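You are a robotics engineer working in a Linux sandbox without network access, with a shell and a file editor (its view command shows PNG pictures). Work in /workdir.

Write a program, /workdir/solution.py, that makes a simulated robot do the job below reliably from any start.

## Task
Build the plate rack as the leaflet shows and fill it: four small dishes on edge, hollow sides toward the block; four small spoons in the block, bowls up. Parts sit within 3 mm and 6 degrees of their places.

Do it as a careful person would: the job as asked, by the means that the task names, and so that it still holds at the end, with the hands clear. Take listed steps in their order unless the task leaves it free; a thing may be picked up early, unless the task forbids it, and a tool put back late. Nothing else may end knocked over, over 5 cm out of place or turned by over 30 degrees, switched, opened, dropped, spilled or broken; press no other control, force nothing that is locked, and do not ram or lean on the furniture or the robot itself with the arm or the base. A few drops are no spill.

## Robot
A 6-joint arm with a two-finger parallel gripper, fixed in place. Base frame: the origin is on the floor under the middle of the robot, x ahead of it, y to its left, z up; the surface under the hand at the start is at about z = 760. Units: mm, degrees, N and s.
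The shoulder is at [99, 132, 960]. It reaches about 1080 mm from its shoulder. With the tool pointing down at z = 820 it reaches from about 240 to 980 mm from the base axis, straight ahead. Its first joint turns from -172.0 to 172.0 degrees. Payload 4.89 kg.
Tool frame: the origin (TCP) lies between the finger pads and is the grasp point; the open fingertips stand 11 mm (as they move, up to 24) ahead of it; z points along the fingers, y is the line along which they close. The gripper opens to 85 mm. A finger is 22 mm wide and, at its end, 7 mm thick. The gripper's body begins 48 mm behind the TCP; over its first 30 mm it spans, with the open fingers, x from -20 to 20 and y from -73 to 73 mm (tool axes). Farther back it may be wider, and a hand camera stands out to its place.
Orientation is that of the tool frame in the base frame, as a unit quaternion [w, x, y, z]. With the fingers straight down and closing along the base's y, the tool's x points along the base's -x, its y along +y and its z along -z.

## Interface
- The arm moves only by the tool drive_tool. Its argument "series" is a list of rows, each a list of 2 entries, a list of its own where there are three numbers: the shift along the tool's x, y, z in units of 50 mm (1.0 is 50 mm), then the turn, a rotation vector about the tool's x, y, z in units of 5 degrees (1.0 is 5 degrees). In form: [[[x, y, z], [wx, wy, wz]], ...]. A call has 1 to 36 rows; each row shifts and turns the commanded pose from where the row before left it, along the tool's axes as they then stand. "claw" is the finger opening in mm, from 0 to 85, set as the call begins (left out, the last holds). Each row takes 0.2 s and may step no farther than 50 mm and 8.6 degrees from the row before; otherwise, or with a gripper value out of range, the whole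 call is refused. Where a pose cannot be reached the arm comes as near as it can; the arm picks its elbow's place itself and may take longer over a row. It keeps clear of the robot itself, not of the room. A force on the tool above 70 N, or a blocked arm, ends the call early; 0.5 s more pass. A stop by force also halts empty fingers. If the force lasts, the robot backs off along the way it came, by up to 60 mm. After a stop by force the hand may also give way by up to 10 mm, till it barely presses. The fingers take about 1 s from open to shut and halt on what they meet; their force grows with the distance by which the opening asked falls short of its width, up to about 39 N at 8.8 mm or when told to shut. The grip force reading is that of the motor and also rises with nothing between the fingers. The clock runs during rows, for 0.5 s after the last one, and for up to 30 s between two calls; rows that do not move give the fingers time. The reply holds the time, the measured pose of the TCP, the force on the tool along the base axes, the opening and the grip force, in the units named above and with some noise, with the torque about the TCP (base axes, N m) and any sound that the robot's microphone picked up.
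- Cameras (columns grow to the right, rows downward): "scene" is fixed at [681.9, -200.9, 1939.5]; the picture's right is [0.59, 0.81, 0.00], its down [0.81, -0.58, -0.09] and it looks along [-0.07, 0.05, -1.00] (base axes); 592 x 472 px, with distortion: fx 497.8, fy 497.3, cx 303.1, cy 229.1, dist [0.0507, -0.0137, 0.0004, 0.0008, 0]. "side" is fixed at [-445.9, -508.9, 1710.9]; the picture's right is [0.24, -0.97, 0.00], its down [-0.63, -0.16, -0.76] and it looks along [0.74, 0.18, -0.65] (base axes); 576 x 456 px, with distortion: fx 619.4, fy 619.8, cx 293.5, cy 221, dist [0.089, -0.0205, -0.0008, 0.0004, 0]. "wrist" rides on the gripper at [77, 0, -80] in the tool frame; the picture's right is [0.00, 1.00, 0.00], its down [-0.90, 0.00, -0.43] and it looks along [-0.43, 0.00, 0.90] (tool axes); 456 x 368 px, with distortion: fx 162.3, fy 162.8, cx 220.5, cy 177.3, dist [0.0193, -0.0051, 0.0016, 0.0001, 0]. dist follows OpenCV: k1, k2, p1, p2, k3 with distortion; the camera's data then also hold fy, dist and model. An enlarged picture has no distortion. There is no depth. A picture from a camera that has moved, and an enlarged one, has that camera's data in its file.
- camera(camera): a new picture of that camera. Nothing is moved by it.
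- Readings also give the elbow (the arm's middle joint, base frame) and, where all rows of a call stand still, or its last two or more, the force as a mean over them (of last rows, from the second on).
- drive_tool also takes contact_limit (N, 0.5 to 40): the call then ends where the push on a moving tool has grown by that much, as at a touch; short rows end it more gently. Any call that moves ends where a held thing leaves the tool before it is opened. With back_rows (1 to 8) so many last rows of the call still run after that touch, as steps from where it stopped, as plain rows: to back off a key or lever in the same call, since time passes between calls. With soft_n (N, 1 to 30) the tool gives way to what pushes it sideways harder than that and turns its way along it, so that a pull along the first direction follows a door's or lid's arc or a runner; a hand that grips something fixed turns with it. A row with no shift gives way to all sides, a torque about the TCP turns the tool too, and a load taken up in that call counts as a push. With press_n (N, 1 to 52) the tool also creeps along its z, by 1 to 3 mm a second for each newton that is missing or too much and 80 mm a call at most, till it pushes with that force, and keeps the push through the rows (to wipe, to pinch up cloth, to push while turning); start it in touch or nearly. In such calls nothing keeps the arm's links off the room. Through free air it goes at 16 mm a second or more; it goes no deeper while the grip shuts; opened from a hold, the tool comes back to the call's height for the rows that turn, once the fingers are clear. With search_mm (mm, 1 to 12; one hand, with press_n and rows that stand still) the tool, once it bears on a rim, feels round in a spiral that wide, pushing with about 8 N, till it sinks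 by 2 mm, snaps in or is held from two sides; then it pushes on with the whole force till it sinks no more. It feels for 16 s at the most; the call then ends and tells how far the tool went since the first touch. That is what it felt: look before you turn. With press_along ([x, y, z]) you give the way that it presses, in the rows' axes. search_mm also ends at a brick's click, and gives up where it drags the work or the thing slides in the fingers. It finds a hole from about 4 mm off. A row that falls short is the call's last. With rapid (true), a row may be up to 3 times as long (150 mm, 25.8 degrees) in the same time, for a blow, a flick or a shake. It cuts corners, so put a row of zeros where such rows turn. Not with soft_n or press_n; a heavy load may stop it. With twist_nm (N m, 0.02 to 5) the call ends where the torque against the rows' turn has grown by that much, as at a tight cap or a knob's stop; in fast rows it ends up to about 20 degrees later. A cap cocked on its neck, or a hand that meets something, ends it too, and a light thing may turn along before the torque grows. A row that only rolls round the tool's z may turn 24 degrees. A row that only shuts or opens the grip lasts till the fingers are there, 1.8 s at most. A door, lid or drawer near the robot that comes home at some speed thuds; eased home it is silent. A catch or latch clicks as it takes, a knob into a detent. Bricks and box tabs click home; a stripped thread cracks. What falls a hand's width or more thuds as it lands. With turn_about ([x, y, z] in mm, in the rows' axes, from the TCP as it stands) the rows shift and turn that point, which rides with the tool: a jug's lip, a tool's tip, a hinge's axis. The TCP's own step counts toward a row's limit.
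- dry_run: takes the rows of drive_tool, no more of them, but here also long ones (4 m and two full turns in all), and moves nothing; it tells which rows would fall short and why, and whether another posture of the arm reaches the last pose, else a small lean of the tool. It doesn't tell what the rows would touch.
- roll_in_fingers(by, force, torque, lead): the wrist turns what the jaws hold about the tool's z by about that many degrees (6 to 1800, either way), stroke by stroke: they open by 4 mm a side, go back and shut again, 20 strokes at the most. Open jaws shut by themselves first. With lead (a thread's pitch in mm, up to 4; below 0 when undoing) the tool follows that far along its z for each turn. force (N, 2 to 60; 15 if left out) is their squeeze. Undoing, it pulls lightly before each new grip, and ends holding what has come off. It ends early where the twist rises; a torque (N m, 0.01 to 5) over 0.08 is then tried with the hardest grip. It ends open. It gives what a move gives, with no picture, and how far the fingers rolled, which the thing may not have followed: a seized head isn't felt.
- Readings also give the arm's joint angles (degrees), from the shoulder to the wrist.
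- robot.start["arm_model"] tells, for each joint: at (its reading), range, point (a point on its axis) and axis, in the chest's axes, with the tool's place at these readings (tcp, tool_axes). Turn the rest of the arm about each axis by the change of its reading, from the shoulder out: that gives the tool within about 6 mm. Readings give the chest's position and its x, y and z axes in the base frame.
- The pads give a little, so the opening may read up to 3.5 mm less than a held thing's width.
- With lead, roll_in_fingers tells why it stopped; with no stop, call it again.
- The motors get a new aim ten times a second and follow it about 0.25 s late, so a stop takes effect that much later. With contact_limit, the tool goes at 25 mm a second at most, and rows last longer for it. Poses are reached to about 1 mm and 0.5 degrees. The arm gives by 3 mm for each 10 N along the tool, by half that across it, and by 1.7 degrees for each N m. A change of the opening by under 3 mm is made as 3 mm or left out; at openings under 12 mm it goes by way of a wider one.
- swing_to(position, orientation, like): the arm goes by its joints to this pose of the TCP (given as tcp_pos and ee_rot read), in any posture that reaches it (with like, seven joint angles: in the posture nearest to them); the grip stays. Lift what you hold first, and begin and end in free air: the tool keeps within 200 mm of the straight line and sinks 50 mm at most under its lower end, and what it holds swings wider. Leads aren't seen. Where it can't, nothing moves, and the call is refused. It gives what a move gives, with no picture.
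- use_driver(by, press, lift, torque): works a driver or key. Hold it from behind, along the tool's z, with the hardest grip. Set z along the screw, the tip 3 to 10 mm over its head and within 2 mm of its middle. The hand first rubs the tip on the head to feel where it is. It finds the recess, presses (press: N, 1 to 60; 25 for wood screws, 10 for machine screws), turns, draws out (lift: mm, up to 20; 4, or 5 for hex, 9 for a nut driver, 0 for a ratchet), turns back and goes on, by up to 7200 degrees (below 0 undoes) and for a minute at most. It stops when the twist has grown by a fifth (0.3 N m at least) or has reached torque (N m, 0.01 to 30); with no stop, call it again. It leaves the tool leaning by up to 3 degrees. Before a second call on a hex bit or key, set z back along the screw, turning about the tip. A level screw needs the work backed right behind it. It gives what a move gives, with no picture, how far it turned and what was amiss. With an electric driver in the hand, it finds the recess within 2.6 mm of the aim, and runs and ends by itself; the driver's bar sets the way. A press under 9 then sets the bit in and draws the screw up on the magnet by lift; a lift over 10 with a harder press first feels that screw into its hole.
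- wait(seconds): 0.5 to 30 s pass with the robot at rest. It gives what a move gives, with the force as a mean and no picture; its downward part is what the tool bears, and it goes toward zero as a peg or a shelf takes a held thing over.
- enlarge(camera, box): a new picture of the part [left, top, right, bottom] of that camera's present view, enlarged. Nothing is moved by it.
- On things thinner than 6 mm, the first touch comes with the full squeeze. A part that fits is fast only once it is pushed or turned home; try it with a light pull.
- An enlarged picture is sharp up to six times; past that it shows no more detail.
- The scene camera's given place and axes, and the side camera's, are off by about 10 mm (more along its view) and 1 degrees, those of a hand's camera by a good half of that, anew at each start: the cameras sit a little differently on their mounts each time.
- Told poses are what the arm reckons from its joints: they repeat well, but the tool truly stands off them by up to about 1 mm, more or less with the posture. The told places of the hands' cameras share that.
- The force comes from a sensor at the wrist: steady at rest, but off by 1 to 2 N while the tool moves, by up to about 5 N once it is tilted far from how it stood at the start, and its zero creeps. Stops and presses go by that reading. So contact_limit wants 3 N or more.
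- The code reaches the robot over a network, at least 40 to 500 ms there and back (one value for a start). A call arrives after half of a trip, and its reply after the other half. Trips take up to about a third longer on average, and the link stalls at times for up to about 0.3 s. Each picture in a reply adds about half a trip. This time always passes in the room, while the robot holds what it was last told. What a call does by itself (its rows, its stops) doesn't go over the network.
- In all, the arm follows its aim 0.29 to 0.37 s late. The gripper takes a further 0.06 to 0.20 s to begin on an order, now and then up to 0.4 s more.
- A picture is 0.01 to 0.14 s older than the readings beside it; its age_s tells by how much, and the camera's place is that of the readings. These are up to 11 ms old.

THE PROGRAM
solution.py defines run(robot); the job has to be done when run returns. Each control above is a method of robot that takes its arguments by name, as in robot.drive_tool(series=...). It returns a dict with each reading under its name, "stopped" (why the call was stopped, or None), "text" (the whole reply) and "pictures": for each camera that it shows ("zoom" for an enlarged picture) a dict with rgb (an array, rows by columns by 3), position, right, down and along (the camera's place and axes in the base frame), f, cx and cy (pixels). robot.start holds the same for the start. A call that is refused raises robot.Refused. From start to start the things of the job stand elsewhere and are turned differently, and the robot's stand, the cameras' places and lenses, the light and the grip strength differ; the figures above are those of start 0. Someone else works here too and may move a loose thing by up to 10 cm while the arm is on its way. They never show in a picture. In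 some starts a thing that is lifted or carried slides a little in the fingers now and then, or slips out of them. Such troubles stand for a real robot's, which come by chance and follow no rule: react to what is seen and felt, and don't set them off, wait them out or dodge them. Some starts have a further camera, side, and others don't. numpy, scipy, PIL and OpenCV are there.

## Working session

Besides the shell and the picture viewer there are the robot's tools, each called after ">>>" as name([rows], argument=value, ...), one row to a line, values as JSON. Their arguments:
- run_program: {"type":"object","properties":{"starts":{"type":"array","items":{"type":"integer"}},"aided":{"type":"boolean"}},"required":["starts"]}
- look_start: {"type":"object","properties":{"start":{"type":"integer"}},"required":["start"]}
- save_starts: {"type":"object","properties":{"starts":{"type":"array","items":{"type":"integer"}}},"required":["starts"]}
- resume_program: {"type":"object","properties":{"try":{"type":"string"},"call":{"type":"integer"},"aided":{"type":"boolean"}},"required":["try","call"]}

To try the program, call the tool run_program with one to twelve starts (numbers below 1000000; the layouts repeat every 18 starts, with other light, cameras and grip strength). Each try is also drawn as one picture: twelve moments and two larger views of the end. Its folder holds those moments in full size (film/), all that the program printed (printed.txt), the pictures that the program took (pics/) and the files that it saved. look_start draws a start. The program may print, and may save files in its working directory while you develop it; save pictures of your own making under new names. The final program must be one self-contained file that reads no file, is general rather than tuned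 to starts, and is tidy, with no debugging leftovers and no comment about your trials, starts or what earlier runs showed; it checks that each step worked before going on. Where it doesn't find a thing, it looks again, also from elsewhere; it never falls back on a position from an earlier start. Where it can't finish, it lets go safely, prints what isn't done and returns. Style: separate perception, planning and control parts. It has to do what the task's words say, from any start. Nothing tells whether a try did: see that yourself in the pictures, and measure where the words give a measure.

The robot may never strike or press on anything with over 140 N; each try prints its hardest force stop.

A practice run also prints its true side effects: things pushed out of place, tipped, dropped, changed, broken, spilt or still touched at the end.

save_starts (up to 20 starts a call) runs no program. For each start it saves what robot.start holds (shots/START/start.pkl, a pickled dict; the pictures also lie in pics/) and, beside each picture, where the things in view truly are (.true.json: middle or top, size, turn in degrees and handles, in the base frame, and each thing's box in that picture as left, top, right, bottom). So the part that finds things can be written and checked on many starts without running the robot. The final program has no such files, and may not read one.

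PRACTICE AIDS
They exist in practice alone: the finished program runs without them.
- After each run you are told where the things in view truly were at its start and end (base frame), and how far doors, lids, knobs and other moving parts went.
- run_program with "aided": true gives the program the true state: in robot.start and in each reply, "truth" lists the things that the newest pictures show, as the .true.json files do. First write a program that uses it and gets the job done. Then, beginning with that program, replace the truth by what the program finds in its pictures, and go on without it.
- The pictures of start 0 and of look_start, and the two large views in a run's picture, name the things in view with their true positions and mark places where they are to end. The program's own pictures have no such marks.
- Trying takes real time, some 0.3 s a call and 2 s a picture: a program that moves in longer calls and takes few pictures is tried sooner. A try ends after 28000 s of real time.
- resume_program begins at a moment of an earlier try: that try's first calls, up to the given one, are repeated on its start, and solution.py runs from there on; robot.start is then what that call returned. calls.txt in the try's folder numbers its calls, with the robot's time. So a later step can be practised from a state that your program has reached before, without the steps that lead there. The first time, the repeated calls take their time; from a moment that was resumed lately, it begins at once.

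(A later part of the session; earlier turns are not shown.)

```bash
cd /workdir && cat src/00_geometry.py src/10_parts.py src/15_hand.py
```

```text
"""Builds the plate rack of the leaflet and fills it with four dishes and four spoons.

Lengths are in mm, angles in degrees, forces in N.  A pose is a 4 x 4 matrix; without
further words it is given in the robot's base frame.
"""
import itertools
from functools import cached_property
from typing import NamedTuple

import cv2
import numpy as np
from scipy import ndimage
from scipy.optimize import least_squares
from scipy.spatial.transform import Rotation

# ----------------------------------------------------------------------------------------
# Geometry
# ----------------------------------------------------------------------------------------

EX, EY, UP = np.eye(3)


def unit(vector):
    vector = np.asarray(vector, float)
    return vector / np.linalg.norm(vector, axis=-1, keepdims=True)


def pose(rotation=np.eye(3), place=(0, 0, 0)):
    result = np.eye(4)
    result[:3, :3] = rotation
    result[:3, 3] = place
    return result


def rotation(vector):
    """The matrix of a rotation vector in degrees."""
    return cv2.Rodrigues(np.radians(np.asarray(vector, float)))[0]


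def rotation_vector(matrix):
    return Rotation.from_matrix(matrix[:3, :3]).as_rotvec(degrees=True)


def shift(*vector):
    return pose(place=np.ravel(vector))


def turn(axis, degrees):
    return pose(rotation(unit(axis) * degrees))


def nudge(six):
    """The pose of three shifts and a rotation vector."""
    return pose(rotation(six[3:]), six[:3])


def inverse(a):
    return pose(a[:3, :3].T, -a[:3, :3].T @ a[:3, 3])


def apply(a, points):
    return np.asarray(points, float) @ a[:3, :3].T + a[:3, 3]


def frame(place, z, x):
    """A pose whose z axis is z and whose x axis is as near to x as can be."""
    z = unit(z)
    x = unit(np.asarray(x, float) - z * np.dot(x, z))
    return pose(np.c_[x, np.cross(z, x), z], place)


def heading(degrees):
    return np.array([np.cos(np.radians(degrees)), np.sin(np.radians(degrees)), 0.0])


def bearing(vector):
    return np.degrees(np.arctan2(vector[1], vector[0]))


def level(vector):
    return unit([vector[0], vector[1], 0.0])


def angle_between(a, b):
    return np.degrees(np.arccos(np.clip(np.dot(unit(a), unit(b)), -1, 1)))


def apart(a, b):
    """The distance and the angle between two poses."""
    return np.linalg.norm(a[:3, 3] - b[:3, 3]), np.linalg.norm(rotation_vector(inverse(a) @ b))


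def blend(a, b, share):
    spin = rotation_vector(inverse(a) @ b)
    return pose(a[:3, :3] @ rotation(spin * share), a[:3, 3] + share * (b[:3, 3] - a[:3, 3]))


def corners(*ranges):
    return np.array(list(itertools.product(*ranges)), float)




def line(a, b, step, spin):
    """Poses from a to b that are at most this step and this turn apart."""
    distance, angle = apart(a, b)
    count = int(max(1, np.ceil(distance / step), np.ceil(angle / spin)))
    return [blend(a, b, (i + 1) / count) for i in range(count)]


# ----------------------------------------------------------------------------------------
# The parts: their outlines, their bulk and their places on the rack
# ----------------------------------------------------------------------------------------
# An outline has one row for each spot on an edge: place, direction, and a wire's radius.


def polyline(points, step, radius=0.0, closed=False):
    points, rows = np.asarray(points, float), []
    for a, b in zip(points, np.roll(points, -1, 0) if closed else points[1:]):
        count = max(1, round(np.linalg.norm(b - a) / step))
        rows += [np.r_[a + (b - a) * (i + 0.5) / count, unit(b - a), radius] for i in range(count)]
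    return np.array(rows)


def arc(centre, first, second, count, begin=0, end=360, radius=0.0):
    """Part of the ellipse with the half axes first and second."""
    angles = np.radians(begin + (np.arange(count) + 0.5) / count * (end - begin))[:, None]
    cos, sin = np.cos(angles), np.sin(angles)
    return np.c_[centre + cos * first + sin * second, unit(cos * second - sin * first), np.full(count, radius)]


def rectangle(centre, half_x, half_y, step):
    signs = np.array([[-1, -1, 0], [1, -1, 0], [1, 1, 0], [-1, 1, 0]])
    return polyline(centre + signs * [half_x, half_y, 0], step, closed=True)


def moved_outline(a, rows):
    return np.c_[apply(a, rows[:, :3]), rows[:, 3:6] @ a[:3, :3].T, rows[:, 6]]


def balls(points, radius):
    return np.c_[points, np.full(len(points), float(radius))]


def beads(a, b, count, radius):
    return balls(np.linspace(a, b, count), radius)


def moved_balls(a, spheres):
    return np.c_[apply(a, spheres[:, :3]), spheres[:, 3]]


class Solid(NamedTuple):
    """A box, or a cylinder about z if it is a disc."""
    pose: np.ndarray
    half: tuple
    disc: bool = False


class Kind(NamedTuple):
    name: str
    outline: np.ndarray
    solids: list
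    balls: np.ndarray = np.zeros((0, 4))

    def hull(self, where, margin=0.0):
        """The corners of a box round a thing of this kind."""
        points = self.outline[:, :3]
        return apply(where, corners(*zip(points.min(0) - margin, points.max(0) + margin)))


# The base: origin in the middle of its top, x toward the dowels.
BASE_HEIGHT, HOLE_DEPTH, RAIL_HEIGHT = 20, 14, 8
DIVIDER_ROW = (-125, -95, -65, -35, -5)
HOLES = np.array([[x, y, 0.0] for y in (-58, 58) for x in DIVIDER_ROW])
BASE = Kind('base', rectangle((0, 0, 0), 150, 75, 9),
            [Solid(shift(0, 0, -10), (150, 75, 10))])

# A divider: origin in the middle of its top bar, x along the bar, legs down.
WIRE, LEG, CROSSBAR = 2.8, 127, 78
LEG_TIPS = np.array([[-58, 0, -LEG], [58, 0, -LEG]], float)
DIVIDER = Kind('divider', np.r_[
    polyline([[-48, 0, 0], [48, 0, 0]], 5, WIRE),
    polyline([[-54, 0, -CROSSBAR], [54, 0, -CROSSBAR]], 6, WIRE),
    polyline([[-58, 0, -11], [-58, 0, 5 - LEG]], 6, WIRE),
    polyline([[58, 0, -11], [58, 0, 5 - LEG]], 6, WIRE),
    arc([48, 0, -10], 10 * EX, 10 * UP, 3, 0, 90, WIRE),
    arc([-48, 0, -10], 10 * EX, 10 * UP, 3, 90, 180, WIRE)],
    [Solid(shift(0, 0, -62), (61, 3, 65))],
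    balls(corners([-58, -29, 0, 29, 58], [0], [0, -25, -50, -75, -100, -122]), 5))

# The block: origin in the middle of its top, x along its row of slots.
BLOCK_HEIGHT, SLOT_DEPTH = 60, 44
SLOT_ROW = (-45, -15, 15, 45)
DOWEL_HOLES = np.array([[-35, 0, -BLOCK_HEIGHT], [35, 0, -BLOCK_HEIGHT]], float)
BLOCK = Kind('block', np.concatenate(
    [rectangle((0, 0, 0), 60, 20, 4)] + [rectangle((x, 0, 0), 2.5, 6, 3) for x in SLOT_ROW]),
    [Solid(shift(0, 0, -30), (60, 20, 30))],
    balls(corners([-52, -26, 0, 26, 52], [-12, 12], [-8, -30, -52]), 12))

# A dish: origin in the middle of its rim, z out of the hollow.
RIM, BRIM, DISH_HEIGHT = 70.5, 58.5, 18
DISH = Kind('dish', arc([0, 0, -0.7], 69.8 * EX, 69.8 * EY, 90),
            [Solid(shift(0, 0, -9), (RIM, RIM, 9), True)],
            np.r_[balls(arc([0, 0, -2], 66 * EX, 66 * EY, 20)[:, :3], 6),
                  balls(arc([0, 0, -10], 44 * EX, 44 * EY, 12)[:, :3], 10)])

# A spoon: origin in its middle, x toward the bowl, z across its flat.
SPOON_END = 68
SPOON = Kind('spoon', np.concatenate(
    [polyline([[30, 3.5 * s, 0], [-12, 5.5 * s, 0], [-65.5, 5.5 * s, 0], [-68, 3.5 * s, 0], [-68, 0, 0]], 3)
     for s in (1, -1)] + [arc([48.5, 0, 0], 19.5 * EX, 13 * EY, 28, -155, 155)]),
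    [Solid(shift(-19, 0, 0), (49, 5.5, 1.5)), Solid(shift(48.5, 0, 0), (19.5, 13, 3))],
    np.r_[balls(corners(range(-63, 40, 14), [0], [0]), 6), balls(corners([42, 56], [0], [0]), 13)])

# The leaflet: origin in the middle of its foot, x to its right, y toward its back.
SHEET = turn(EX, 63.2)
LEAFLET = Kind('leaflet', moved_outline(SHEET, rectangle((0, 148.5, 0), 210, 148.5, 12)),
               [Solid(SHEET @ shift(0, 148.5, -3), (212, 150, 5)), Solid(shift(0, 170, 110), (210, 40, 110))])


# ----------------------------------------------------------------------------------------
# The hand, in the tool's axes
# ----------------------------------------------------------------------------------------

TOOL_DOWN = pose(np.diag([-1.0, 1.0, -1.0]))
HAND_CAMERA = frame([77, 0, -80], [-0.4305, 0, 0.9026], EY)
PALM = np.r_[beads([0, 0, -262], [0, 0, -92], 8, 43),
             beads([0, -48, -66], [0, 48, -66], 7, 23),
             beads([0, -22, -38], [0, 22, -38], 3, 17),
             beads([45, 0, -118], [80, 0, -92], 2, 32)]


def fingertip(opening):
    """How far the fingertips stand ahead of the tool's origin: they swing on links."""
    return np.sqrt(57.5 ** 2 - (opening / 2 - 5.6) ** 2) - 32.9


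def fingers(opening):
    return balls(corners([-5, 5], [-opening / 2 - 5, opening / 2 + 5], fingertip(opening) - np.arange(8, 50, 12)), 8.5)
```

```bash
cd /workdir && cat src/20_perception.py src/30_planning.py src/40_control.py
```

```text
# ----------------------------------------------------------------------------------------
# Perception: cameras, and outlines fitted to the edges in their pictures
# ----------------------------------------------------------------------------------------


def sample(image, pixels):
    pixels = pixels.astype(np.float32)
    return cv2.remap(image, pixels[..., 0], pixels[..., 1], cv2.INTER_LINEAR, borderMode=cv2.BORDER_CONSTANT)


def gradients(rgb):
    """The slopes of brightness and colour along a picture's columns and rows."""
    light = np.sqrt(cv2.GaussianBlur(rgb.astype(np.float32), (0, 0), 0.8) + 4)
    mix = (2 * light - light.mean(2, keepdims=True)) / np.float32(np.sqrt(3))
    return [cv2.Sobel(mix, cv2.CV_32F, dx, 1 - dx, ksize=3) / 8 for dx in (1, 0)]


class View:
    """A picture with its camera's pose; one from the hand also knows the tool's pose and opening."""

    def __init__(self, picture, eye, tool=None, opening=0.0):
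        self.rgb = np.ascontiguousarray(np.asarray(picture['rgb'])[..., :3])
        self.eye, self.tool, self.opening = eye, tool, opening
        self.size = np.array(self.rgb.shape[1::-1])
        self.focal = np.array([picture['f'], picture.get('fy', picture['f'])])
        self.centre = np.array([picture['cx'], picture['cy']])
        self.lens = np.asarray(picture.get('dist', np.zeros(5)), float)

    @cached_property
    def slopes(self):
        return gradients(self.rgb)

    def project(self, points):
        local = apply(inverse(self.eye), points)
        flat = local[..., :2] / np.maximum(local[..., 2:], 1.0)
        if self.lens.any():
            k1, k2, p1, p2, k3 = self.lens
            x, y = flat[..., 0], flat[..., 1]
            square = np.minimum(x * x + y * y, 4.0)
            gain = 1 + square * (k1 + square * (k2 + square * k3))
            flat = np.stack([x * gain + 2 * p1 * x * y + p2 * (square + 2 * x * x),
                             y * gain + 2 * p2 * x * y + p1 * (square + 2 * y * y)], -1)
        return self.centre + self.focal * flat

    def on_plane(self, pixels, plane):
        """Where the pixels' rays meet the x-y plane of a pose."""
        flat = (np.atleast_2d(pixels) - self.centre) / self.focal
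        if self.lens.any():
            flat = cv2.undistortPoints(flat[:, None], np.eye(3), self.lens)[:, 0]
        rays = np.c_[flat, np.ones(len(flat))] @ self.eye[:3, :3].T
        lengths = (plane[:3, 3] - self.eye[:3, 3]) @ plane[:3, 2] / (rays @ plane[:3, 2])
        return self.eye[:3, 3] + rays * lengths[:, None]

    def shows(self, points):
        """Which points are in the picture and not behind the fingers."""
        pixels = self.project(points)
        shown = (pixels > 2).all(-1) & (pixels < self.size - 3).all(-1)
        shown &= unit(points - self.eye[:3, 3]) @ self.eye[:3, 2] > 0.3
        if self.tool is None:
            return shown
        local, eye = (apply(inverse(self.tool), p) for p in (points, self.eye[:3, 3]))
        for x in (13, 6, 0, -6, -12):
            share = (x - eye[0]) / np.minimum(local[..., 0] - eye[0], -1e-6)
            crossing = eye + share[..., None] * (local - eye)
            back = fingertip(self.opening) - crossing[..., 2]
            aside = np.abs(crossing[..., 1]) - self.opening / 2
            thickness = np.interp(back, [6, 8, 36, 42, 50], [9.5, 16, 18, 40, 70])
            shown &= ~((share < 1) & (back > -2) & (aside < thickness) & ((aside > -1.5) | (back > 36)))
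        return shown


def edge_strength(slope_x, slope_y, normals, floor):
    """From 0 to 1, how clearly the slopes run across an edge and not along it."""
    x, y = normals[..., :1], normals[..., 1:]
    across = np.linalg.norm(slope_x * x + slope_y * y, axis=-1)
    along = np.linalg.norm(slope_y * x - slope_x * y, axis=-1)
    excess = np.maximum(across - along, 0)
    return 0.9 * excess ** 2 / (excess ** 2 + floor ** 2) + 0.1 * np.minimum(excess, 1)


def nearby_edges(view, rows, reach, keep=5):
    """For the shown rows of a placed outline: which they are, the way across them, and the
    offsets and strengths of the best edges along that way."""
    points, tangents, radii = rows[:, :3], rows[:, 3:6], rows[:, 6:]
    across = np.cross(tangents, unit(points - view.eye[:3, 3]))
    sines = np.linalg.norm(across, axis=1)
    across /= sines[:, None] + 1e-9
    shown = (sines > 0.12) & view.shows(points + across * radii) & view.shows(points - across * radii)
    points, tangents, radii, across = points[shown], tangents[shown], radii[shown], across[shown]
    if not shown.any():
        return shown, across, np.zeros((0, keep)), np.zeros((0, keep))
    pixels = view.project(points)
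    along = unit(view.project(points + 0.1 * tangents) - pixels)[:, None]
    normals = along[..., ::-1] * [1, -1]
    scales = ((view.project(points + 0.1 * across) - pixels) * normals[:, 0]).sum(1, keepdims=True) / 0.1
    step = min(0.7 / np.median(np.abs(scales)), reach / 3)
    offsets = np.arange(-np.ceil(reach / step) - 1, np.ceil(reach / step) + 2) * step

    def strength(aside):
        spots = pixels[:, None] + (scales * (offsets + aside))[..., None] * normals
        slopes = [sum(sample(slope, spots + k * along) for k in (-2, 0, 2)) / 3 for slope in view.slopes]
        return edge_strength(*slopes, normals, 0.15)

    profile = np.sqrt(strength(radii) * strength(-radii)) if radii.any() else strength(0)
    before, here, after = profile[:, :-2], profile[:, 1:-1], profile[:, 2:]
    peaks = np.where((here > before) & (here >= after), here, 0)
    best = np.argsort(-peaks * (1 - 0.2 * np.abs(offsets[1:-1]) / reach), axis=1)[:, :keep]
    before, here, after, peaks = (np.take_along_axis(a, best, 1) for a in (before, here, after, peaks))
    between = np.clip(0.5 * (before - after) / np.minimum(before - 2 * here + after, -1e-9), -0.5, 0.5)
    return shown, across, offsets[1:-1][best] + step * between, peaks


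class Fit(NamedTuple):
    """A pose, the share of the shown outline that lies on edges there, and how much was shown."""
    pose: np.ndarray
    quality: float
    shown: int


def fit(views, outline, guess, spread, reaches=(8, 3, 1.5), tolerance=0.5, about=None):
    """Moves an outline onto the pictures' edges.

    The spread tells how far the guess may be off, as three shifts and three turns in the axes
    of the pose 'about' (the guess itself if there is none).
    """
    about = guess if about is None else about
    own = inverse(about) @ guess
    outline = moved_outline(own, outline)
    basis = np.diag(np.asarray(spread, float))[np.asarray(spread) > 0]
    state, identity, chance = np.zeros(len(basis)), np.eye(len(basis)), np.random.default_rng(0)
    for reach in reaches:
        rows = moved_outline(about @ nudge(state @ basis), outline)
        motions = np.stack([apply(about @ nudge((state + 1e-3 * e) @ basis), outline[:, :3]) - rows[:, :3]
                            for e in identity], -1) / 1e-3
        found = [nearby_edges(view, rows, reach) for view in views]
        slopes = np.concatenate([np.einsum('ni,nik->nk', across, motions[shown]) for shown, across, _, _ in found])
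        offsets = np.concatenate([edges[2] for edges in found]) + (slopes @ state)[:, None]
        weights = np.concatenate([edges[3] for edges in found])
        if len(slopes) < 8 or weights.sum() < 1:
            return Fit(guess, 0.0, len(slopes))

        def support(states, width):
            return weights * np.exp(-0.5 * (((states @ slopes.T)[:, :, None] - offsets) / width) ** 2)

        def merit(states, width):
            return support(states, width).max(2).sum(1) - (states ** 2).sum(1)

        width, states = max(tolerance, reach / 10), state[None]
        if reach != reaches[-1]:
            picks = chance.choice(offsets.size, (500, len(basis)), p=(weights / weights.sum()).ravel())
            a, b = slopes[picks // offsets.shape[1]], offsets.ravel()[picks][..., None]
            drawn = np.linalg.solve(a.transpose(0, 2, 1) @ a + identity * width ** 2, a.transpose(0, 2, 1) @ b)
            states = np.r_[states, drawn[..., 0]]
            states = states[np.argsort(-merit(states, 2 * width))[:24]]
        for soft in width * np.array([2, 1.5, 1, 1, 1, 1]):
            backing = support(states, soft)
            weight, offset = backing.max(2), offsets[np.arange(len(offsets)), backing.argmax(2)]
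            normal = (slopes.T * weight[:, None]) @ slopes + 2 * soft ** 2 * identity
            states = np.linalg.solve(normal, ((weight * offset) @ slopes)[..., None])[..., 0]
        state = states[np.argmax(merit(states, width))]
    return Fit(about @ nudge(state @ basis) @ own, support(state[None], width).max(2).mean(), len(slopes))


# ----------------------------------------------------------------------------------------
# Planning: the arm's postures, what is in its way, routes and grasps
# ----------------------------------------------------------------------------------------


class Kinematics:
    """The arm with its elbow up, from the model that the robot gives of itself.

    A posture is told by four angles: the first joint, the wrist's pitch and roll, and the last joint.
    """

    def __init__(self, start):
        model = start['arm_model']
        chest = pose(np.array(start['chest axes']).T, start['chest position'])
        self.foot, shoulder, _, elbow, forearm, link, wrist = apply(chest, model['point'])
        left = chest[:3, :3] @ model['axis'][1]
        self.shoulder_side, self.elbow_side, self.wrist_side = np.array([shoulder, elbow, wrist]) @ left - self.foot @ left
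        self.upper_arm = np.linalg.norm(np.cross(elbow - shoulder, left))
        self.forearm = np.linalg.norm(np.cross(forearm - elbow, left))
        self.link = np.linalg.norm(wrist - link)
        self.hand = np.linalg.norm(apply(chest, model['tcp']) - wrist)
        self.low, self.high = np.delete(np.array(model['range']), 2, 0).T
        self.stand = [Solid(shift(self.foot - 50 * UP), (72, 72, 120), True),
                      Solid(shift(self.foot - [110, 0, 260]), (210, 130, 100))]

    @staticmethod
    def attitude(angles):
        swing, pitch, roll, spin = angles
        return turn(UP, swing) @ turn(EY, -pitch) @ turn(EX, roll) @ TOOL_DOWN @ turn(UP, spin)

    def posture(self, tool):
        """The four angles and the balls that cover the arm, or None if the pose is out of its range."""
        x, z = tool[:3, 0], tool[:3, 2]
        wrist = tool[:3, 3] - self.hand * z - self.foot
        reach = np.hypot(wrist[0], wrist[1])
        if reach < self.wrist_side + 40:
            return None
        swing = bearing(wrist) - np.degrees(np.arcsin(self.wrist_side / reach))
        ahead, left = heading(swing), heading(swing + 90)
        roll = np.degrees(np.arcsin(np.clip(z @ left, -1, 1)))
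        if abs(roll) > 70:
            return None
        link = unit(np.cross(z, left))
        pitch = bearing([link @ ahead, link[2]])
        spin = bearing([-link @ x, np.cross(link, z) @ x])
        joint = wrist - self.link * link
        span = np.hypot(joint @ ahead, joint[2])
        bend = (span ** 2 - self.upper_arm ** 2 - self.forearm ** 2) / (2 * self.upper_arm * self.forearm)
        if abs(bend) > np.cos(np.radians(16)):
            return None
        bend = np.arccos(bend)
        lean = np.arctan2(joint @ ahead, joint[2]) - np.arctan2(np.sin(bend), self.upper_arm / self.forearm + np.cos(bend))
        joints = np.array([swing, np.degrees(lean), np.degrees(bend), np.degrees(lean + bend) + pitch, 90 + roll, spin])
        if np.any(joints < self.low + 5) or np.any(joints > self.high - 5):
            return None
        elbow = self.upper_arm * (np.sin(lean) * ahead + np.cos(lean) * UP)
        end = joint - (self.wrist_side - self.elbow_side) * left
        limbs = np.r_[beads(self.shoulder_side * left, elbow + self.shoulder_side * left, 9, 55),
                      beads(elbow + self.elbow_side * left, end, 11, 43),
                      beads(end - 22 * left, joint, 5, 44),
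                      beads(joint - 22 * link, wrist, 4, 44)]
        return np.array([swing, pitch, roll, spin]), moved_balls(shift(self.foot), limbs)


def distances(spheres, solids):
    """How far each ball is from the nearest solid."""
    if not solids:
        return np.full(len(spheres), np.inf)
    poses = np.array([solid.pose for solid in solids])
    half = np.array([solid.half for solid in solids], float)
    discs = np.array([solid.disc for solid in solids])
    local = np.abs((spheres[:, :3] - poses[:, None, :3, 3]) @ poses[:, :3, :3])
    local[discs, :, 0] = np.hypot(local[discs, :, 0], local[discs, :, 1])
    local[discs, :, 1] = 0
    beyond = local - half[:, None]
    gaps = np.linalg.norm(np.maximum(beyond, 0), axis=2) + np.minimum(beyond.max(2), 0)
    return gaps.min(0) - spheres[:, 3]


def gap_between(first, second):
    apart_by = np.linalg.norm(first[:, None, :3] - second[None, :, :3], axis=2)
    return (apart_by - first[:, None, 3] - second[None, :, 3]).min()


class Planner:
    """Judges poses and finds routes among the solids that it is given."""

    def __init__(self, kinematics, solids):
        self.kinematics, self.solids = kinematics, solids

    def clearance(self, tool, extras=None):
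        """The least gap that the arm leaves, with further balls that ride with the tool."""
        posture = self.kinematics.posture(tool)
        if posture is None:
            return -np.inf
        limbs = posture[1]
        hand = moved_balls(tool, PALM if extras is None else np.r_[PALM, extras])
        return min(distances(np.r_[limbs[9:], hand], self.solids).min(),
                   distances(np.r_[limbs[16:], hand], self.kinematics.stand).min(),
                   gap_between(limbs[:20], hand[3:]),
                   gap_between(limbs[:9], np.r_[limbs[24:], hand[:3]]) + 10)

    def path(self, start, goal, height, bulge):
        """Poses that rise to the height, cross while the wrist turns, and sink, with eased corners."""
        ends = [self.kinematics.posture(tool) for tool in (start, goal)]
        a, b = start[:3, 3], goal[:3, 3]
        middle = (a + b) / 2 + bulge * level((a + b) / 2)
        spin = apart(start, goal)[1] if None in ends else np.abs(ends[1][0] - ends[0][0])[1:].sum()
        keys = np.array([[*a, 0], [*a[:2], max(height, a[2]), 0], [*middle[:2], max(height, middle[2]), 0.5],
                         [*b[:2], max(height, b[2]), 1], [*b, 1]])
        steps = np.diff(keys, axis=0)
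        times = np.r_[0, np.cumsum(np.maximum(np.linalg.norm(steps[:, :3], axis=1) / 38, steps[:, 3] * spin / 6))]
        marks = np.linspace(0, times[-1], int(np.ceil(times[-1])) + 1)
        keys = np.array([np.interp(marks, times + 1e-9 * np.arange(5), column) for column in keys.T]).T
        keys = ndimage.convolve1d(np.r_[keys, keys[-1:]], [0.25, 0.5, 0.25], axis=0, mode='nearest')
        poses = []
        for *place, share in keys:
            attitude = blend(start, goal, share) if None in ends else \
                self.kinematics.attitude(ends[0][0] + share * (ends[1][0] - ends[0][0]))
            poses.append(pose(attitude[:3, :3], place))
        return poses

    def routes(self, start, goal, extras):
        """Free routes between two poses, the short and roomy ones first."""
        limits = [self.clearance(tool, extras) for tool in (start, goal)]
        if limits[1] < 0:
            return
        top = max(start[2, 3], goal[2, 3])
        shapes = [(-np.inf, 0)] + [(top + rise, bulge) for bulge in (0, -90, 90) for rise in (0, 40, 80, 130, 200, 300)]
        tight = []
        for shape in shapes:
            poses = self.path(start, goal, *shape)
            ends = [np.array([apart(end, tool) @ np.array([1, 2]) for tool in poses]) for end in (start, goal)]
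            wanted = np.minimum(30, np.minimum(limits[0] + ends[0] / 4, limits[1] + ends[1] / 4) - 2)
            gaps = np.array([self.clearance(tool, extras) for tool in poses])
            if np.all(gaps >= wanted):
                yield poses
            elif np.all(gaps >= np.minimum(wanted, 10)):
                tight.append(poses)
        yield from tight


def rim_grasp(direction, tilt, side, opening):
    """The tool's pose on a dish: it leans outward, one finger low under the brim and one over it."""
    outward, sin, cos = heading(direction), np.sin(np.radians(tilt)), np.cos(np.radians(tilt))
    along, across = -(sin * outward + cos * UP), cos * outward - sin * UP
    middle = ((RIM + BRIM) * cos + 1.5 * sin) / 2
    depth = (DISH_HEIGHT - 1 - (middle + opening / 2 + 7) * sin) / cos
    return frame(middle * across + (depth - fingertip(opening)) * along, along, side * np.cross(across, along))


def handle_grasp(tilt, opening):
    """The tool's pose on a spoon: it leans over the bowl and pinches the handle's edges."""
    along = rotation(EY * tilt) @ -UP
    return frame([-26, 0, 1] - fingertip(opening) * along, along, UP)


# ----------------------------------------------------------------------------------------
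# Control: the arm and its camera
# ----------------------------------------------------------------------------------------


class Mishap(Exception):
    """A step did not go as it should."""


class Arm:
    """Moves the tool and keeps track of the pose that it was last told to take."""

    def __init__(self, robot):
        self.robot, self.reading = robot, robot.start
        self.aim = self.tool

    @property
    def tool(self):
        w, x, y, z = self.reading['ee_rot']
        return pose(Rotation.from_quat([x, y, z, w]).as_matrix(), self.reading['tcp_pos'])

    @property
    def opening(self):
        return self.reading['width']

    def rows(self, poses):
        steps = [inverse(a) @ b for a, b in zip([self.aim] + poses, poses)]
        return [[(step[:3, 3] / 50).tolist(), (rotation_vector(step) / 5).tolist()] for step in steps]

    def can_follow(self, poses):
        every = len(poses) // 36 + 1
        reply = self.robot.dry_run(series=self.rows(poses[::-every][::-1]))
        return 'would fall short' not in reply

    def follow(self, poses, **options):
        """Goes through the poses; tells whether nothing stopped the arm."""
        while poses:
            batch, poses = poses[:36], poses[36:]
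            self.reading = self.robot.drive_tool(series=self.rows(batch), **options)
            if self.reading['stopped']:
                self.aim = self.tool
                return False
            self.aim = batch[-1]
        return True

    def travel(self, poses, **options):
        """A long move that has to arrive."""
        start, rows = self.aim, []
        for goal in poses:
            rows += line(rows[-1] if rows else start, goal, 48, 8)
        if not self.follow(rows + rows[-1:], **options):
            raise Mishap(f'the arm was stopped: {self.reading["stopped"]}')
        distance, angle = apart(self.tool, poses[-1])
        if distance > 6 or angle > 3:
            self.aim = self.tool
            raise Mishap('the arm fell short')
        self.aim = blend(self.aim, self.tool, 0.4)

    def move(self, goal, step=20, **options):
        return self.follow(line(self.aim, goal, step, step / 4), **options)

    def touch(self, goal, force):
        """Creeps toward the goal; tells whether something resisted with that force."""
        return not self.move(goal, 3, contact_limit=force)

    def settle(self, goal, points, tolerance=0.5):
        """Corrects the pose until these points of the tool are where the goal has them."""
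        for _ in range(5):
            if np.linalg.norm(apply(goal, points) - apply(self.tool, points), axis=1).max() < tolerance:
                break
            self.aim = blend(self.aim, self.tool, 0.5)
            self.move(goal, 8)

    def grip(self, opening):
        self.follow([self.aim], claw=opening)
        self.follow([self.aim])


def told_eye(picture):
    return frame(picture['position'], picture['along'], picture['right'])


class Camera:
    """The camera on the hand, and where on the hand it is believed to sit."""

    def __init__(self, arm):
        self.arm, self.mount, self.offsets = arm, HAND_CAMERA, []
        self.whole = arm.robot.start['pictures'].get('wrist') or arm.robot.camera(camera='wrist')['pictures']['wrist']

    def pose_for(self, target, distance, along, top):
        """The tool's pose that shows the target in the middle, with this way upward in the picture."""
        eye = frame(target - unit(along) * distance, along, np.cross(along, top))
        return eye @ inverse(self.mount)

    def look(self, points=None):
        """A new picture, enlarged to the points if some are given."""
        tool = self.arm.tool
        whole = View(self.whole, tool @ self.mount)
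        pixels = whole.project(points) if points is not None else np.array([[0, 0], whole.size])
        low = np.clip(pixels.min(0) - 3, 0, whole.size - 40)
        high = np.clip(pixels.max(0) + 3, low + 40, whole.size)
        picture = self.arm.robot.enlarge(camera='wrist', box=[*map(float, low), *map(float, high)])['pictures']['zoom']
        exact = told_eye(picture) @ inverse(HAND_CAMERA)
        self.offsets.append(tool[:3, 3] - exact[:3, 3])
        exact = shift(np.mean(self.offsets[-12:], axis=0)) @ exact
        return View(picture, exact @ self.mount, exact, self.arm.opening)
```

```bash
cd /workdir && for f in dev/mk.sh dev/embed.py dev/hooks.py dev/head.py dev/e8.py dev/e6.py dev/tools.py; do echo "#### $f"; cat $f; done
```

```text
#### dev/mk.sh
#!/bin/bash
# dev/mk.sh experiment.py [state.pkl]
cd /workdir
(cat src/[0-4]*.py dev/hooks.py; [ -n "$2" ] && python3 dev/embed.py $2; cat $1) > solution.py && python3 -c "import solution"
#### dev/embed.py
import pickle,sys,numpy as np
mount,B,model,truth=pickle.load(open(sys.argv[1],'rb'))
truth=[{k:v for k,v in t.items() if k in('name','centre','yaw','tilt')} for t in truth]
print('\nMOUNT=np.array(%r)\nB0=np.array(%r)\nMODEL=%r\nTRUTH=%r\n'%(mount.tolist(),B.tolist(),model,truth))
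#### dev/hooks.py


import pickle
np.set_printoptions(precision=2,suppress=True,linewidth=170)
U=unit([-1,-1,0]); V=unit([1,-1,0])
LOG=[]
_look=Camera.look
def look(self,points=None):
    v=_look(self,points); v.clock=self.arm.reading['clock']; v.fits=[]; LOG.append(v); return v
Camera.look=look
_fit=fit
def fit(views,outline,*a,**k):
    r=_fit(views,outline,*a,**k)
    for v in views:
        if hasattr(v,'fits') and len(v.fits)<40: v.fits.append((outline,r.pose,r.quality))
    return r
def say(a,t=''):
    r=a.reading; print('t%.0f'%r['clock'],t,np.array(r['tcp_pos']),'F',r.get('mean force',r['wrist_force']),'M',r['moment'],'w',r['width'],r['grip_force'],r['stopped'] or '',r.get('sound',''))
def save_log():
    pickle.dump([{k:x for k,x in v.__dict__.items() if k!='slopes'} for v in LOG],open('log.pkl','wb'))
#### dev/head.py
def placed(kind,T): return [s._replace(pose=T@s.pose) for s in kind.solids]
def run(robot):
    a=Arm(robot); cam=Camera(a); cam.mount=MOUNT; B=B0; st=dict(robot.start); st['arm_model']=MODEL; kin=Kinematics(st)
    get=lambda n:[np.array(t['centre']) for t in TRUTH if t['name']==n]
    ds=[pose(place=c+[0,0,9]) for c in sorted(get('small steel dish'),key=lambda c:np.hypot(*c[:2]))]
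    sp=[frame(c,UP,V) for c in sorted(get('small steel spoon'),key=lambda c:c@U)]
    o=min(get('wire divider'),key=lambda c:c@U)-213*U; o[2]=760
    fixed=[Solid(shift(0,0,668),(3000,3000,100))]+placed(LEAFLET,frame(o+69*U+89*V,UP,U))+placed(BASE,B)+[Solid(shift(o+625*U+151*V+125*UP),(40,40,125),True)]
    for x in DIVIDER_ROW: fixed+=placed(DIVIDER,B@shift(x,0,113)@turn(UP,90))
    K=B@shift(90,0,60)@turn(UP,90); fixed+=placed(BLOCK,K)
    def planner(): return Planner(kin,fixed+[s for d in ds for s in placed(DISH,d)])
    def go(T,held=np.zeros((0,4)),**kw):
        for r in planner().routes(a.aim,T,np.r_[fingers(max(a.opening,kw.get('claw',0))),held]):
            if a.can_follow(r): return a.travel(r,**kw)
            print('dry run refused',robot.dry_run(series=a.rows(r[:36]))['text'],len(r),kin.posture(r[-1])[0]); break
        raise Mishap('no route %s %s'%(planner().clearance(a.aim),planner().clearance(T)))
    def measure(k):
        vs=[]
        for s in (-1,1):
            go(cam.pose_for(apply(B,[-65,0,90]),230,-UP+V*.5+U*.3*s,-V)); vs.append(cam.look(apply(B,corners([-155,155],[-78,78],[0,140]))))
        B2=fit(vs,BASE.outline,B,[3,3,0,0,0,1]); print('base',(inverse(B)@B2.pose)[:3,3],B2.quality)
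        for x in DIVIDER_ROW:
            P=B2.pose@shift(x,0,113)@turn(UP,90); f=fit(vs,DIVIDER.outline,P,[.5,.3,.3,3,.1,.2],about=P@shift(0,0,-120)); print(' div',apply(inverse(B2.pose)@f.pose,[0,0,0])-[x,0,113],round(f.quality,2))
        for i in range(k):
            P=frame(apply(B2.pose,[DIVIDER_ROW[i]+22.65,0,70.5]),B[:3,0],UP); f=fit(vs,DISH.outline,P@shift(0,0,-2),[1,1,3,2,4,0]); E=inverse(P)@f.pose
            print(' dish',apply(E,[0,0,-9])+[0,0,9],rotation_vector(E),round(f.quality,2))
#### dev/e8.py
def placed(kind,T): return [s._replace(pose=T@s.pose) for s in kind.solids]
def run(robot):
    a=Arm(robot); st=dict(robot.start); st['arm_model']=MODEL; kin=Kinematics(st); pl=Planner(kin,[])
    G=pose(place=[764.67,73.52,786.07])@rim_grasp(45,48,1,16)@shift(0,0,-40)
    print(robot.dry_run(series=a.rows(pl.path(a.aim,G,1100,0)))['text'],len(pl.path(a.aim,G,1100,0)))
    a=Arm(robot); cam=Camera(a); cam.mount=MOUNT; B=B0; st=dict(robot.start); st['arm_model']=MODEL; kin=Kinematics(st)
    get=lambda n:[np.array(t['centre']) for t in TRUTH if t['name']==n]
    ds=[pose(place=c+[0,0,9]) for c in sorted(get('small steel dish'),key=lambda c:np.hypot(*c[:2]))]
    sp=[frame(c,UP,V) for c in sorted(get('small steel spoon'),key=lambda c:c@U)]
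    o=min(get('wire divider'),key=lambda c:c@U)-213*U; o[2]=760
    fixed=[Solid(shift(0,0,668),(3000,3000,100))]+placed(LEAFLET,frame(o+69*U+89*V,UP,U))+placed(BASE,B)+[Solid(shift(o+625*U+151*V+125*UP),(40,40,125),True)]
    for x in DIVIDER_ROW: fixed+=placed(DIVIDER,B@shift(x,0,113)@turn(UP,90))
    K=B@shift(90,0,60)@turn(UP,90); fixed+=placed(BLOCK,K)
    def planner(): return Planner(kin,fixed+[s for d in ds for s in placed(DISH,d)])
    def go(T,held=np.zeros((0,4)),**kw):
        for r in planner().routes(a.aim,T,np.r_[fingers(max(a.opening,kw.get('claw',0))),held]):
            if a.can_follow(r): return a.travel(r,**kw)
            print('dry run refused',robot.dry_run(series=a.rows(r[:36]))['text'],len(r),kin.posture(r[-1])[0]); break
        raise Mishap('no route %s %s'%(planner().clearance(a.aim),planner().clearance(T)))
    def measure(k):
        vs=[]
        for s in (-1,1):
            go(cam.pose_for(apply(B,[-65,0,90]),230,-UP+V*.5+U*.3*s,-V)); vs.append(cam.look(apply(B,corners([-155,155],[-78,78],[0,140]))))
        B2=fit(vs,BASE.outline,B,[3,3,0,0,0,1]); print('base',(inverse(B)@B2.pose)[:3,3],B2.quality)
        for x in DIVIDER_ROW:
            P=B2.pose@shift(x,0,113)@turn(UP,90); f=fit(vs,DIVIDER.outline,P,[.5,.3,.3,3,.1,.2],about=P@shift(0,0,-120)); print(' div',apply(inverse(B2.pose)@f.pose,[0,0,0])-[x,0,113],round(f.quality,2))
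        for i in range(k):
            P=frame(apply(B2.pose,[DIVIDER_ROW[i]+22.65,0,70.5]),B[:3,0],UP); f=fit(vs,DISH.outline,P@shift(0,0,-2),[1,1,3,2,4,0]); E=inverse(P)@f.pose
            print(' dish',apply(E,[0,0,-9])+[0,0,9],rotation_vector(E),round(f.quality,2))
    try:
        for k in range(4):
            C=ds[0]; vs=[]; e=-level(C[:3,3]); side=np.cross(UP,e)
            for s in (.25,-.25):
                go(cam.pose_for(C[:3,3],230,-UP+side*s-e*.3,e),claw=16); vs.append(cam.look(DISH.hull(C,5)))
            f=fit(vs,DISH.outline,C,[3,3,2,2,2,0]); C=f.pose; print('dish',C[:3,3],C[:3,2],f.quality)
            ds.pop(0); pl=planner(); best=[]
            P=B@shift(DIVIDER_ROW[k]+18+(0.3 if k==0 else 1.3),0,35)@turn(EY,3.5)@frame([0,0,35.5],EX,UP)
            for di in range(0,360,15):
                for sd in (1,-1):
                    G=C@rim_grasp(di,48,sd,16); H=frame([0,0,83.4],-sd*EY,-UP)-0; H[:3,3]+=H[:3,2]; T=P@inverse(H)
                    best.append((min(pl.clearance(G)+10,pl.clearance(G@shift(0,0,-70)),pl.clearance(T),pl.clearance(shift(0,0,130)@G),30)-np.abs(kin.posture(G)[0][1:]-kin.posture(T)[0][1:]).sum()/50+(min(0,kin.posture(G)[0][1])/5 if k!=3 else 0) if kin.posture(G) and kin.posture(T) else -99,di,sd,G,H))
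            sc,di,sd,G,H=max(best,key=lambda b:b[0]); print('grasp',sc,di,sd,kin.posture(G)[0],np.sign(C[:3,2]@G[:3,1]),H[:3,2])
            ds.append(C); go(G@shift(0,0,-40)); ds.pop(); a.move(G@shift(0,0,-20),8); a.settle(G@shift(0,0,-20),[[0,0,24]],.7)
            hit=a.touch(G,4); say(a,'at'); a.grip(0); say(a,'gripped')
            a.move(shift(0,0,40)@a.aim,5); a.move(shift(0,0,90)@a.aim,15); say(a,'lifted')
            up=lambda x,h:B@shift(DIVIDER_ROW[k]+x,0,h+70.5)@frame([0,0,0],EX,UP)
            go(up(16,130)@inverse(H),moved_balls(H,DISH.balls))
            def refit(H):
                v=cam.look(DISH.hull(a.tool@H,8)); f=fit([v],DISH.outline,v.tool@H,[2,.3,1.5,2,0,.3],about=v.tool@shift(0,0,17)); return H
            H=refit(H); a.move(up(16,122)@inverse(H),8); print(a.touch(up(16,108.5)@inverse(H),4),a.touch(up(26.5,108)@inverse(H),4),a.touch(up(26.5,6)@inverse(H),5)); say(a,'in')
            H=refit(H); T=P@inverse(H); a.move(shift(0,0,4)@T,3); a.settle(shift(0,0,4)@T,[[0,0,115]],.6); say(a,'leaned')
            for F in (4,8):
                a.touch(shift(0,0,-4)@T,F); a.follow([a.aim]*2); say(a,'down'); E=inverse(P)@a.tool@H; print('   off',E[:3,3],rotation_vector(E))
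                if E[0,3]<1.5: break
            a.grip(12.5); a.move(shift(0,0,40)@a.aim,8); fixed+=placed(DISH,P)
            measure(k+1)
        for k in range(4):
            S=sp[k]; vs=[]
            for s in (.25,-.25):
                go(cam.pose_for(S[:3,3],200,-UP+U*s+V*.1,-V),claw=19); vs.append(cam.look(SPOON.hull(S,8)))
            f=fit(vs,SPOON.outline,S,[3,3,1.5,.5,1,2]); S=f.pose; print('spoon',S[:3,3],S[:3,0],f.quality)
            G=S@handle_grasp((55,55,60,50)[k],19); H=inverse(G)@S
            go(shift(0,0,25)@G@shift(0,0,-10)); a.move(shift(0,0,10)@G,8); a.settle(shift(0,0,10)@G,[[0,0,24]]); a.touch(G,4); say(a,'at'); print((inverse(G)@a.tool)[:3,3])
            a.grip(0); say(a,'gripped'); H=inverse(a.tool)@S; cam.look(SPOON.hull(a.tool@H,8))
            a.move(shift(0,0,50)@a.aim,8); say(a,'lifted')
            P=frame(apply(K,[SLOT_ROW[k]*-np.sign(K[:3,0]@V),0,SPOON_END]),B[:3,1]*-np.sign(B[:3,1]@V),UP); T=P@inverse(H)
            go(shift(0,0,30)@T,moved_balls(H,SPOON.balls)); a.move(shift(0,0,4)@T,8); a.settle(shift(0,0,4)@T,[apply(H,[-68,0,0])])
            v=cam.look(np.r_[SPOON.hull(a.tool@H,8),BLOCK.hull(K)]); f=fit([v],BLOCK.outline,K,[2,2,0,0,0,1]); print('block',(inverse(K)@f.pose)[:3,3],f.quality)
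            v=cam.look(apply(a.tool@H,corners([-80,-20],[-15,15],[-10,10]))); f=fit([v],SPOON.outline,v.tool@H,[1,.5,1,.5,2,.3],about=v.tool@H@shift(-18,0,0)); H2=inverse(v.tool)@f.pose
            print('in hand',apply(inverse(H)@H2,[-68,0,0]),rotation_vector(inverse(H)@H2),f.quality,f.shown)
            a.touch(shift(0,0,-30)@T,4); a.follow([a.aim]*2); say(a,'down'); print('   depth',T[2,3]-a.tool[2,3]); cam.look(apply(a.tool@H,corners([-80,-20],[-15,15],[-10,10])))
            a.grip(19); say(a,'open'); a.move(a.aim@shift(0,0,-50),8); cam.look(SPOON.hull(shift(0,0,-44)@P,20)); fixed+=placed(SPOON,shift(0,0,-44)@P)
        measure(4)
        for i in range(3): robot.wait(seconds=30)
        measure(4)
    finally: save_log()
#### dev/e6.py
def run(robot):
    a=Arm(robot); kin=Kinematics(robot.start)
    t=things(robot,'plate rack base')[0]
    B=frame(t['centre'][:2]+[780.],UP,heading(t['yaw']))
    divs=sorted([np.array(t['centre']) for t in things(robot,'wire divider')],key=lambda c:-c@U)
    t=things(robot,'spoon block')[0]; K=frame(np.array(t['centre'])+[0,0,30],UP,heading(t['yaw']+90))
    try:
        a.go(frame(B[:3,3]+[0,0,250]-V*60,-UP,-V),claw=0)
        B=calibrate(a,B)
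        print(robot.dry_run(series=[[[0,0,-30],[0,0,0]],[[0,0,0],[0,0,3]]]))
        for k in range(5):
            a.go(frame(B[:3,3]+[0,0,200]+U*50,-UP,-V),claw=20)
            D=frame(divs[k]+[0,0,62],UP,V); vs=[]
            for s in (35,-35):
                a.go(frame(D[:3,3]+[0,0,75]+U*s+V*10,-UP,-V),rest=1); vs.append(a.pic(apply(D,corners([-62,62],[-12,12],[-120,5]))))
            D,q,n=fit(vs,DIV,D,[3,4,2,3,1,1])
            G=D@turn(EX,-20)@frame([0,0,0],-UP,-EX)@shift(0,0,-6)
            a.go(G@shift(0,0,-30)); a.go(G,step=8,contact_limit=6)
            a.grip(0); H=inverse(a.T)@D
            a.go(shift(0,0,20)@a.aim,step=7)
            a.go(shift(0,0,130)@a.aim,step=30,rest=1)
            v=a.pic(apply(a.T@H,corners([-62,62],[-12,12],[-130,5])))
            D2,q,n=fit([v],DIV,v.tool@H,[3,0.5,2,3,2,.3]); H2=inverse(v.tool)@D2; print('in hand',(inverse(H)@H2)[:3,3],rotation_vector(inverse(H)@H2),q,n)
            P=B@shift(-125+30*k,0,127)@turn(UP,90)
            a.go(shift(0,0,40)@P@inverse(H),rest=1)
            v=a.pic(apply(a.T@H,corners([-62,62],[-12,12],[-130,5])))
            D2,q,n=fit([v],DIV,v.tool@H,[3,0.5,2,3,2,.3]); H2=inverse(v.tool)@D2; print('in hand',(inverse(H)@H2)[:3,3],rotation_vector(inverse(H)@H2),q,n)
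            v=a.pic(apply(B,corners([-155,155],[-80,80],[0]))); B,q,n=fit([v],BASE,B,[3,3,0,0,0,1]); print('base',B[:3,3],bearing(B[:3,0]),q)
            P=B@shift(-125+30*k,0,127)@turn(UP,90)
            tips=apply(H,[[58,0,-127],[-58,0,-127]])
            T=P@inverse(H); a.go(shift(0,0,4)@T); a.fine(shift(0,0,4)@T,tips,0.6,4)
            for i in range(3):
                a.go(shift(0,0,-20)@T,step=2,contact_limit=4+3*i); a.hold(2); a.say('down'); print('   depth',T[2,3]-a.T[2,3])
                if T[2,3]-a.T[2,3]>8: break
            a.grip(14); a.go(a.aim@shift(0,0,-40),step=15); a.go(shift(0,0,40)@a.aim)
        vs=[]
        for s in (40,-40):
            a.go(frame(K[:3,3]+[0,0,120]+U*s+V*20,-UP,-V),rest=1,claw=60); vs.append(a.pic(apply(K,corners([-66,66],[-26,26],[0]))))
        K,q,n=fit(vs,BLOCK,K,[3,3,2,3,3,2]); print('block',K[:3,3],K[:3,2],q)
        G=K@frame([0,0,0],-UP,-EX if K[:3,0]@U>0 else EX)@shift(0,0,4)
        transit(a,kin,G@shift(0,0,-120)); a.go(G@shift(0,0,-30)); a.go(G,step=8,contact_limit=6); a.grip(0); a.say('block gripped'); H=inverse(a.T)@K
        a.go(shift(0,0,130)@a.aim,step=20,rest=3); a.say('lifted')
        P=B@shift(90,0,60)@turn(UP,90)
        if (P@inverse(H))[:3,0]@V>0: P=P@turn(UP,180)
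        transit(a,kin,shift(0,0,130)@P@inverse(H)); a.go(shift(0,0,30)@P@inverse(H),rest=1)
        v=a.pic(apply(a.T@H,corners([-62,62],[-22,22],[0])))
        K2,q,n=fit([v],BLOCK,v.tool@H,[3,0.5,2,.5,3,.3]); H2=inverse(v.tool)@K2; print('in hand',(inverse(H)@H2)[:3,3],rotation_vector(inverse(H)@H2),q,n)
        v=a.pic(apply(B,corners([-155,155],[-80,80],[0]))); B2,q,n=fit([v],BASE,B,[3,3,0,0,0,1]); print('base',B2[:3,3],bearing(B2[:3,0]),q)
        T=P@inverse(H2); a.fine(shift(0,0,16)@T,apply(H2,[[35,0,-60],[-35,0,-60]]),.6)
        for i in range(3):
            a.go(shift(0,0,-5)@T,step=2,contact_limit=5+5*i); a.hold(2); a.say('down'); print('   gap',a.T[2,3]-T[2,3])
            if a.T[2,3]-T[2,3]<1.5: break
        a.grip(60); a.go(shift(0,0,150)@a.aim,rest=1); a.pic(apply(B,corners([-155,155],[-80,80],[0])))
        pickle.dump((a.mount,B,robot.start['arm_model'],robot.start['truth']),open('state.pkl','wb'))
    finally: a.save()
#### dev/tools.py
import pickle,glob,json,sys,os,time
for f in sorted(glob.glob('/workdir/src/[0-9]*.py')): exec(compile(open(f).read(),f,'exec'))
np.set_printoptions(precision=2,suppress=True,linewidth=200)
U=unit([-1,-1,0]); V=unit([1,-1,0])
def load(path):
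    if not path.endswith('.pkl'): path=f'/workdir/runs/{path}/log.pkl'
    out=[]
    for d in pickle.load(open(path,'rb')):
        v=View.__new__(View); v.__dict__.update(d); out.append(v)
    return out
def draw(v,items=None,scale=1,text=''):
    im=cv2.resize(v.rgb,None,fx=scale,fy=scale,interpolation=cv2.INTER_CUBIC)
    if items is None: items=[f[:2] for f in v.fits[-6:]]; text+=' '+' '.join('%.2f'%f[2] for f in v.fits[-6:])
    for rows,T in items:
        P=apply(T,rows[:,:3]); side=unit(np.cross(rows[:,3:6]@T[:3,:3].T,P-v.eye[:3,3]))
        for sg in (1,-1):
            Q=P+sg*side*rows[:,6:7]
            for q,h in zip(v.project(Q),v.shows(Q)):
                if np.abs(q).max()<5000: cv2.circle(im,tuple(np.int32(np.round(((q+.5)*scale-.5)*16))),14,(0,255,0) if h else (255,0,0),-1,cv2.LINE_AA,4)
    cv2.putText(im,text,(3,14),0,.45,(255,255,0),1,cv2.LINE_AA)
    return im
def show(ims,path='/workdir/pics/a.png',cols=3):
    h=max(i.shape[0] for i in ims); w=max(i.shape[1] for i in ims); rows=-(-len(ims)//cols); W=np.zeros((rows*h,min(cols,len(ims))*w,3),np.uint8)
    for k,i in enumerate(ims): W[k//cols*h:k//cols*h+i.shape[0],k%cols*w:k%cols*w+i.shape[1]]=i
    cv2.imwrite(path,W[...,::-1])
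if __name__=='__main__':
    L=load(sys.argv[1]); sc=float(sys.argv[2]); idx=[int(i) for i in sys.argv[3:]] or range(len(L))
    show([draw(L[i],None,sc,'%d t%.0f'%(i,L[i].clock)) for i in idx],cols=max(1,int(4.2/sc)))
```

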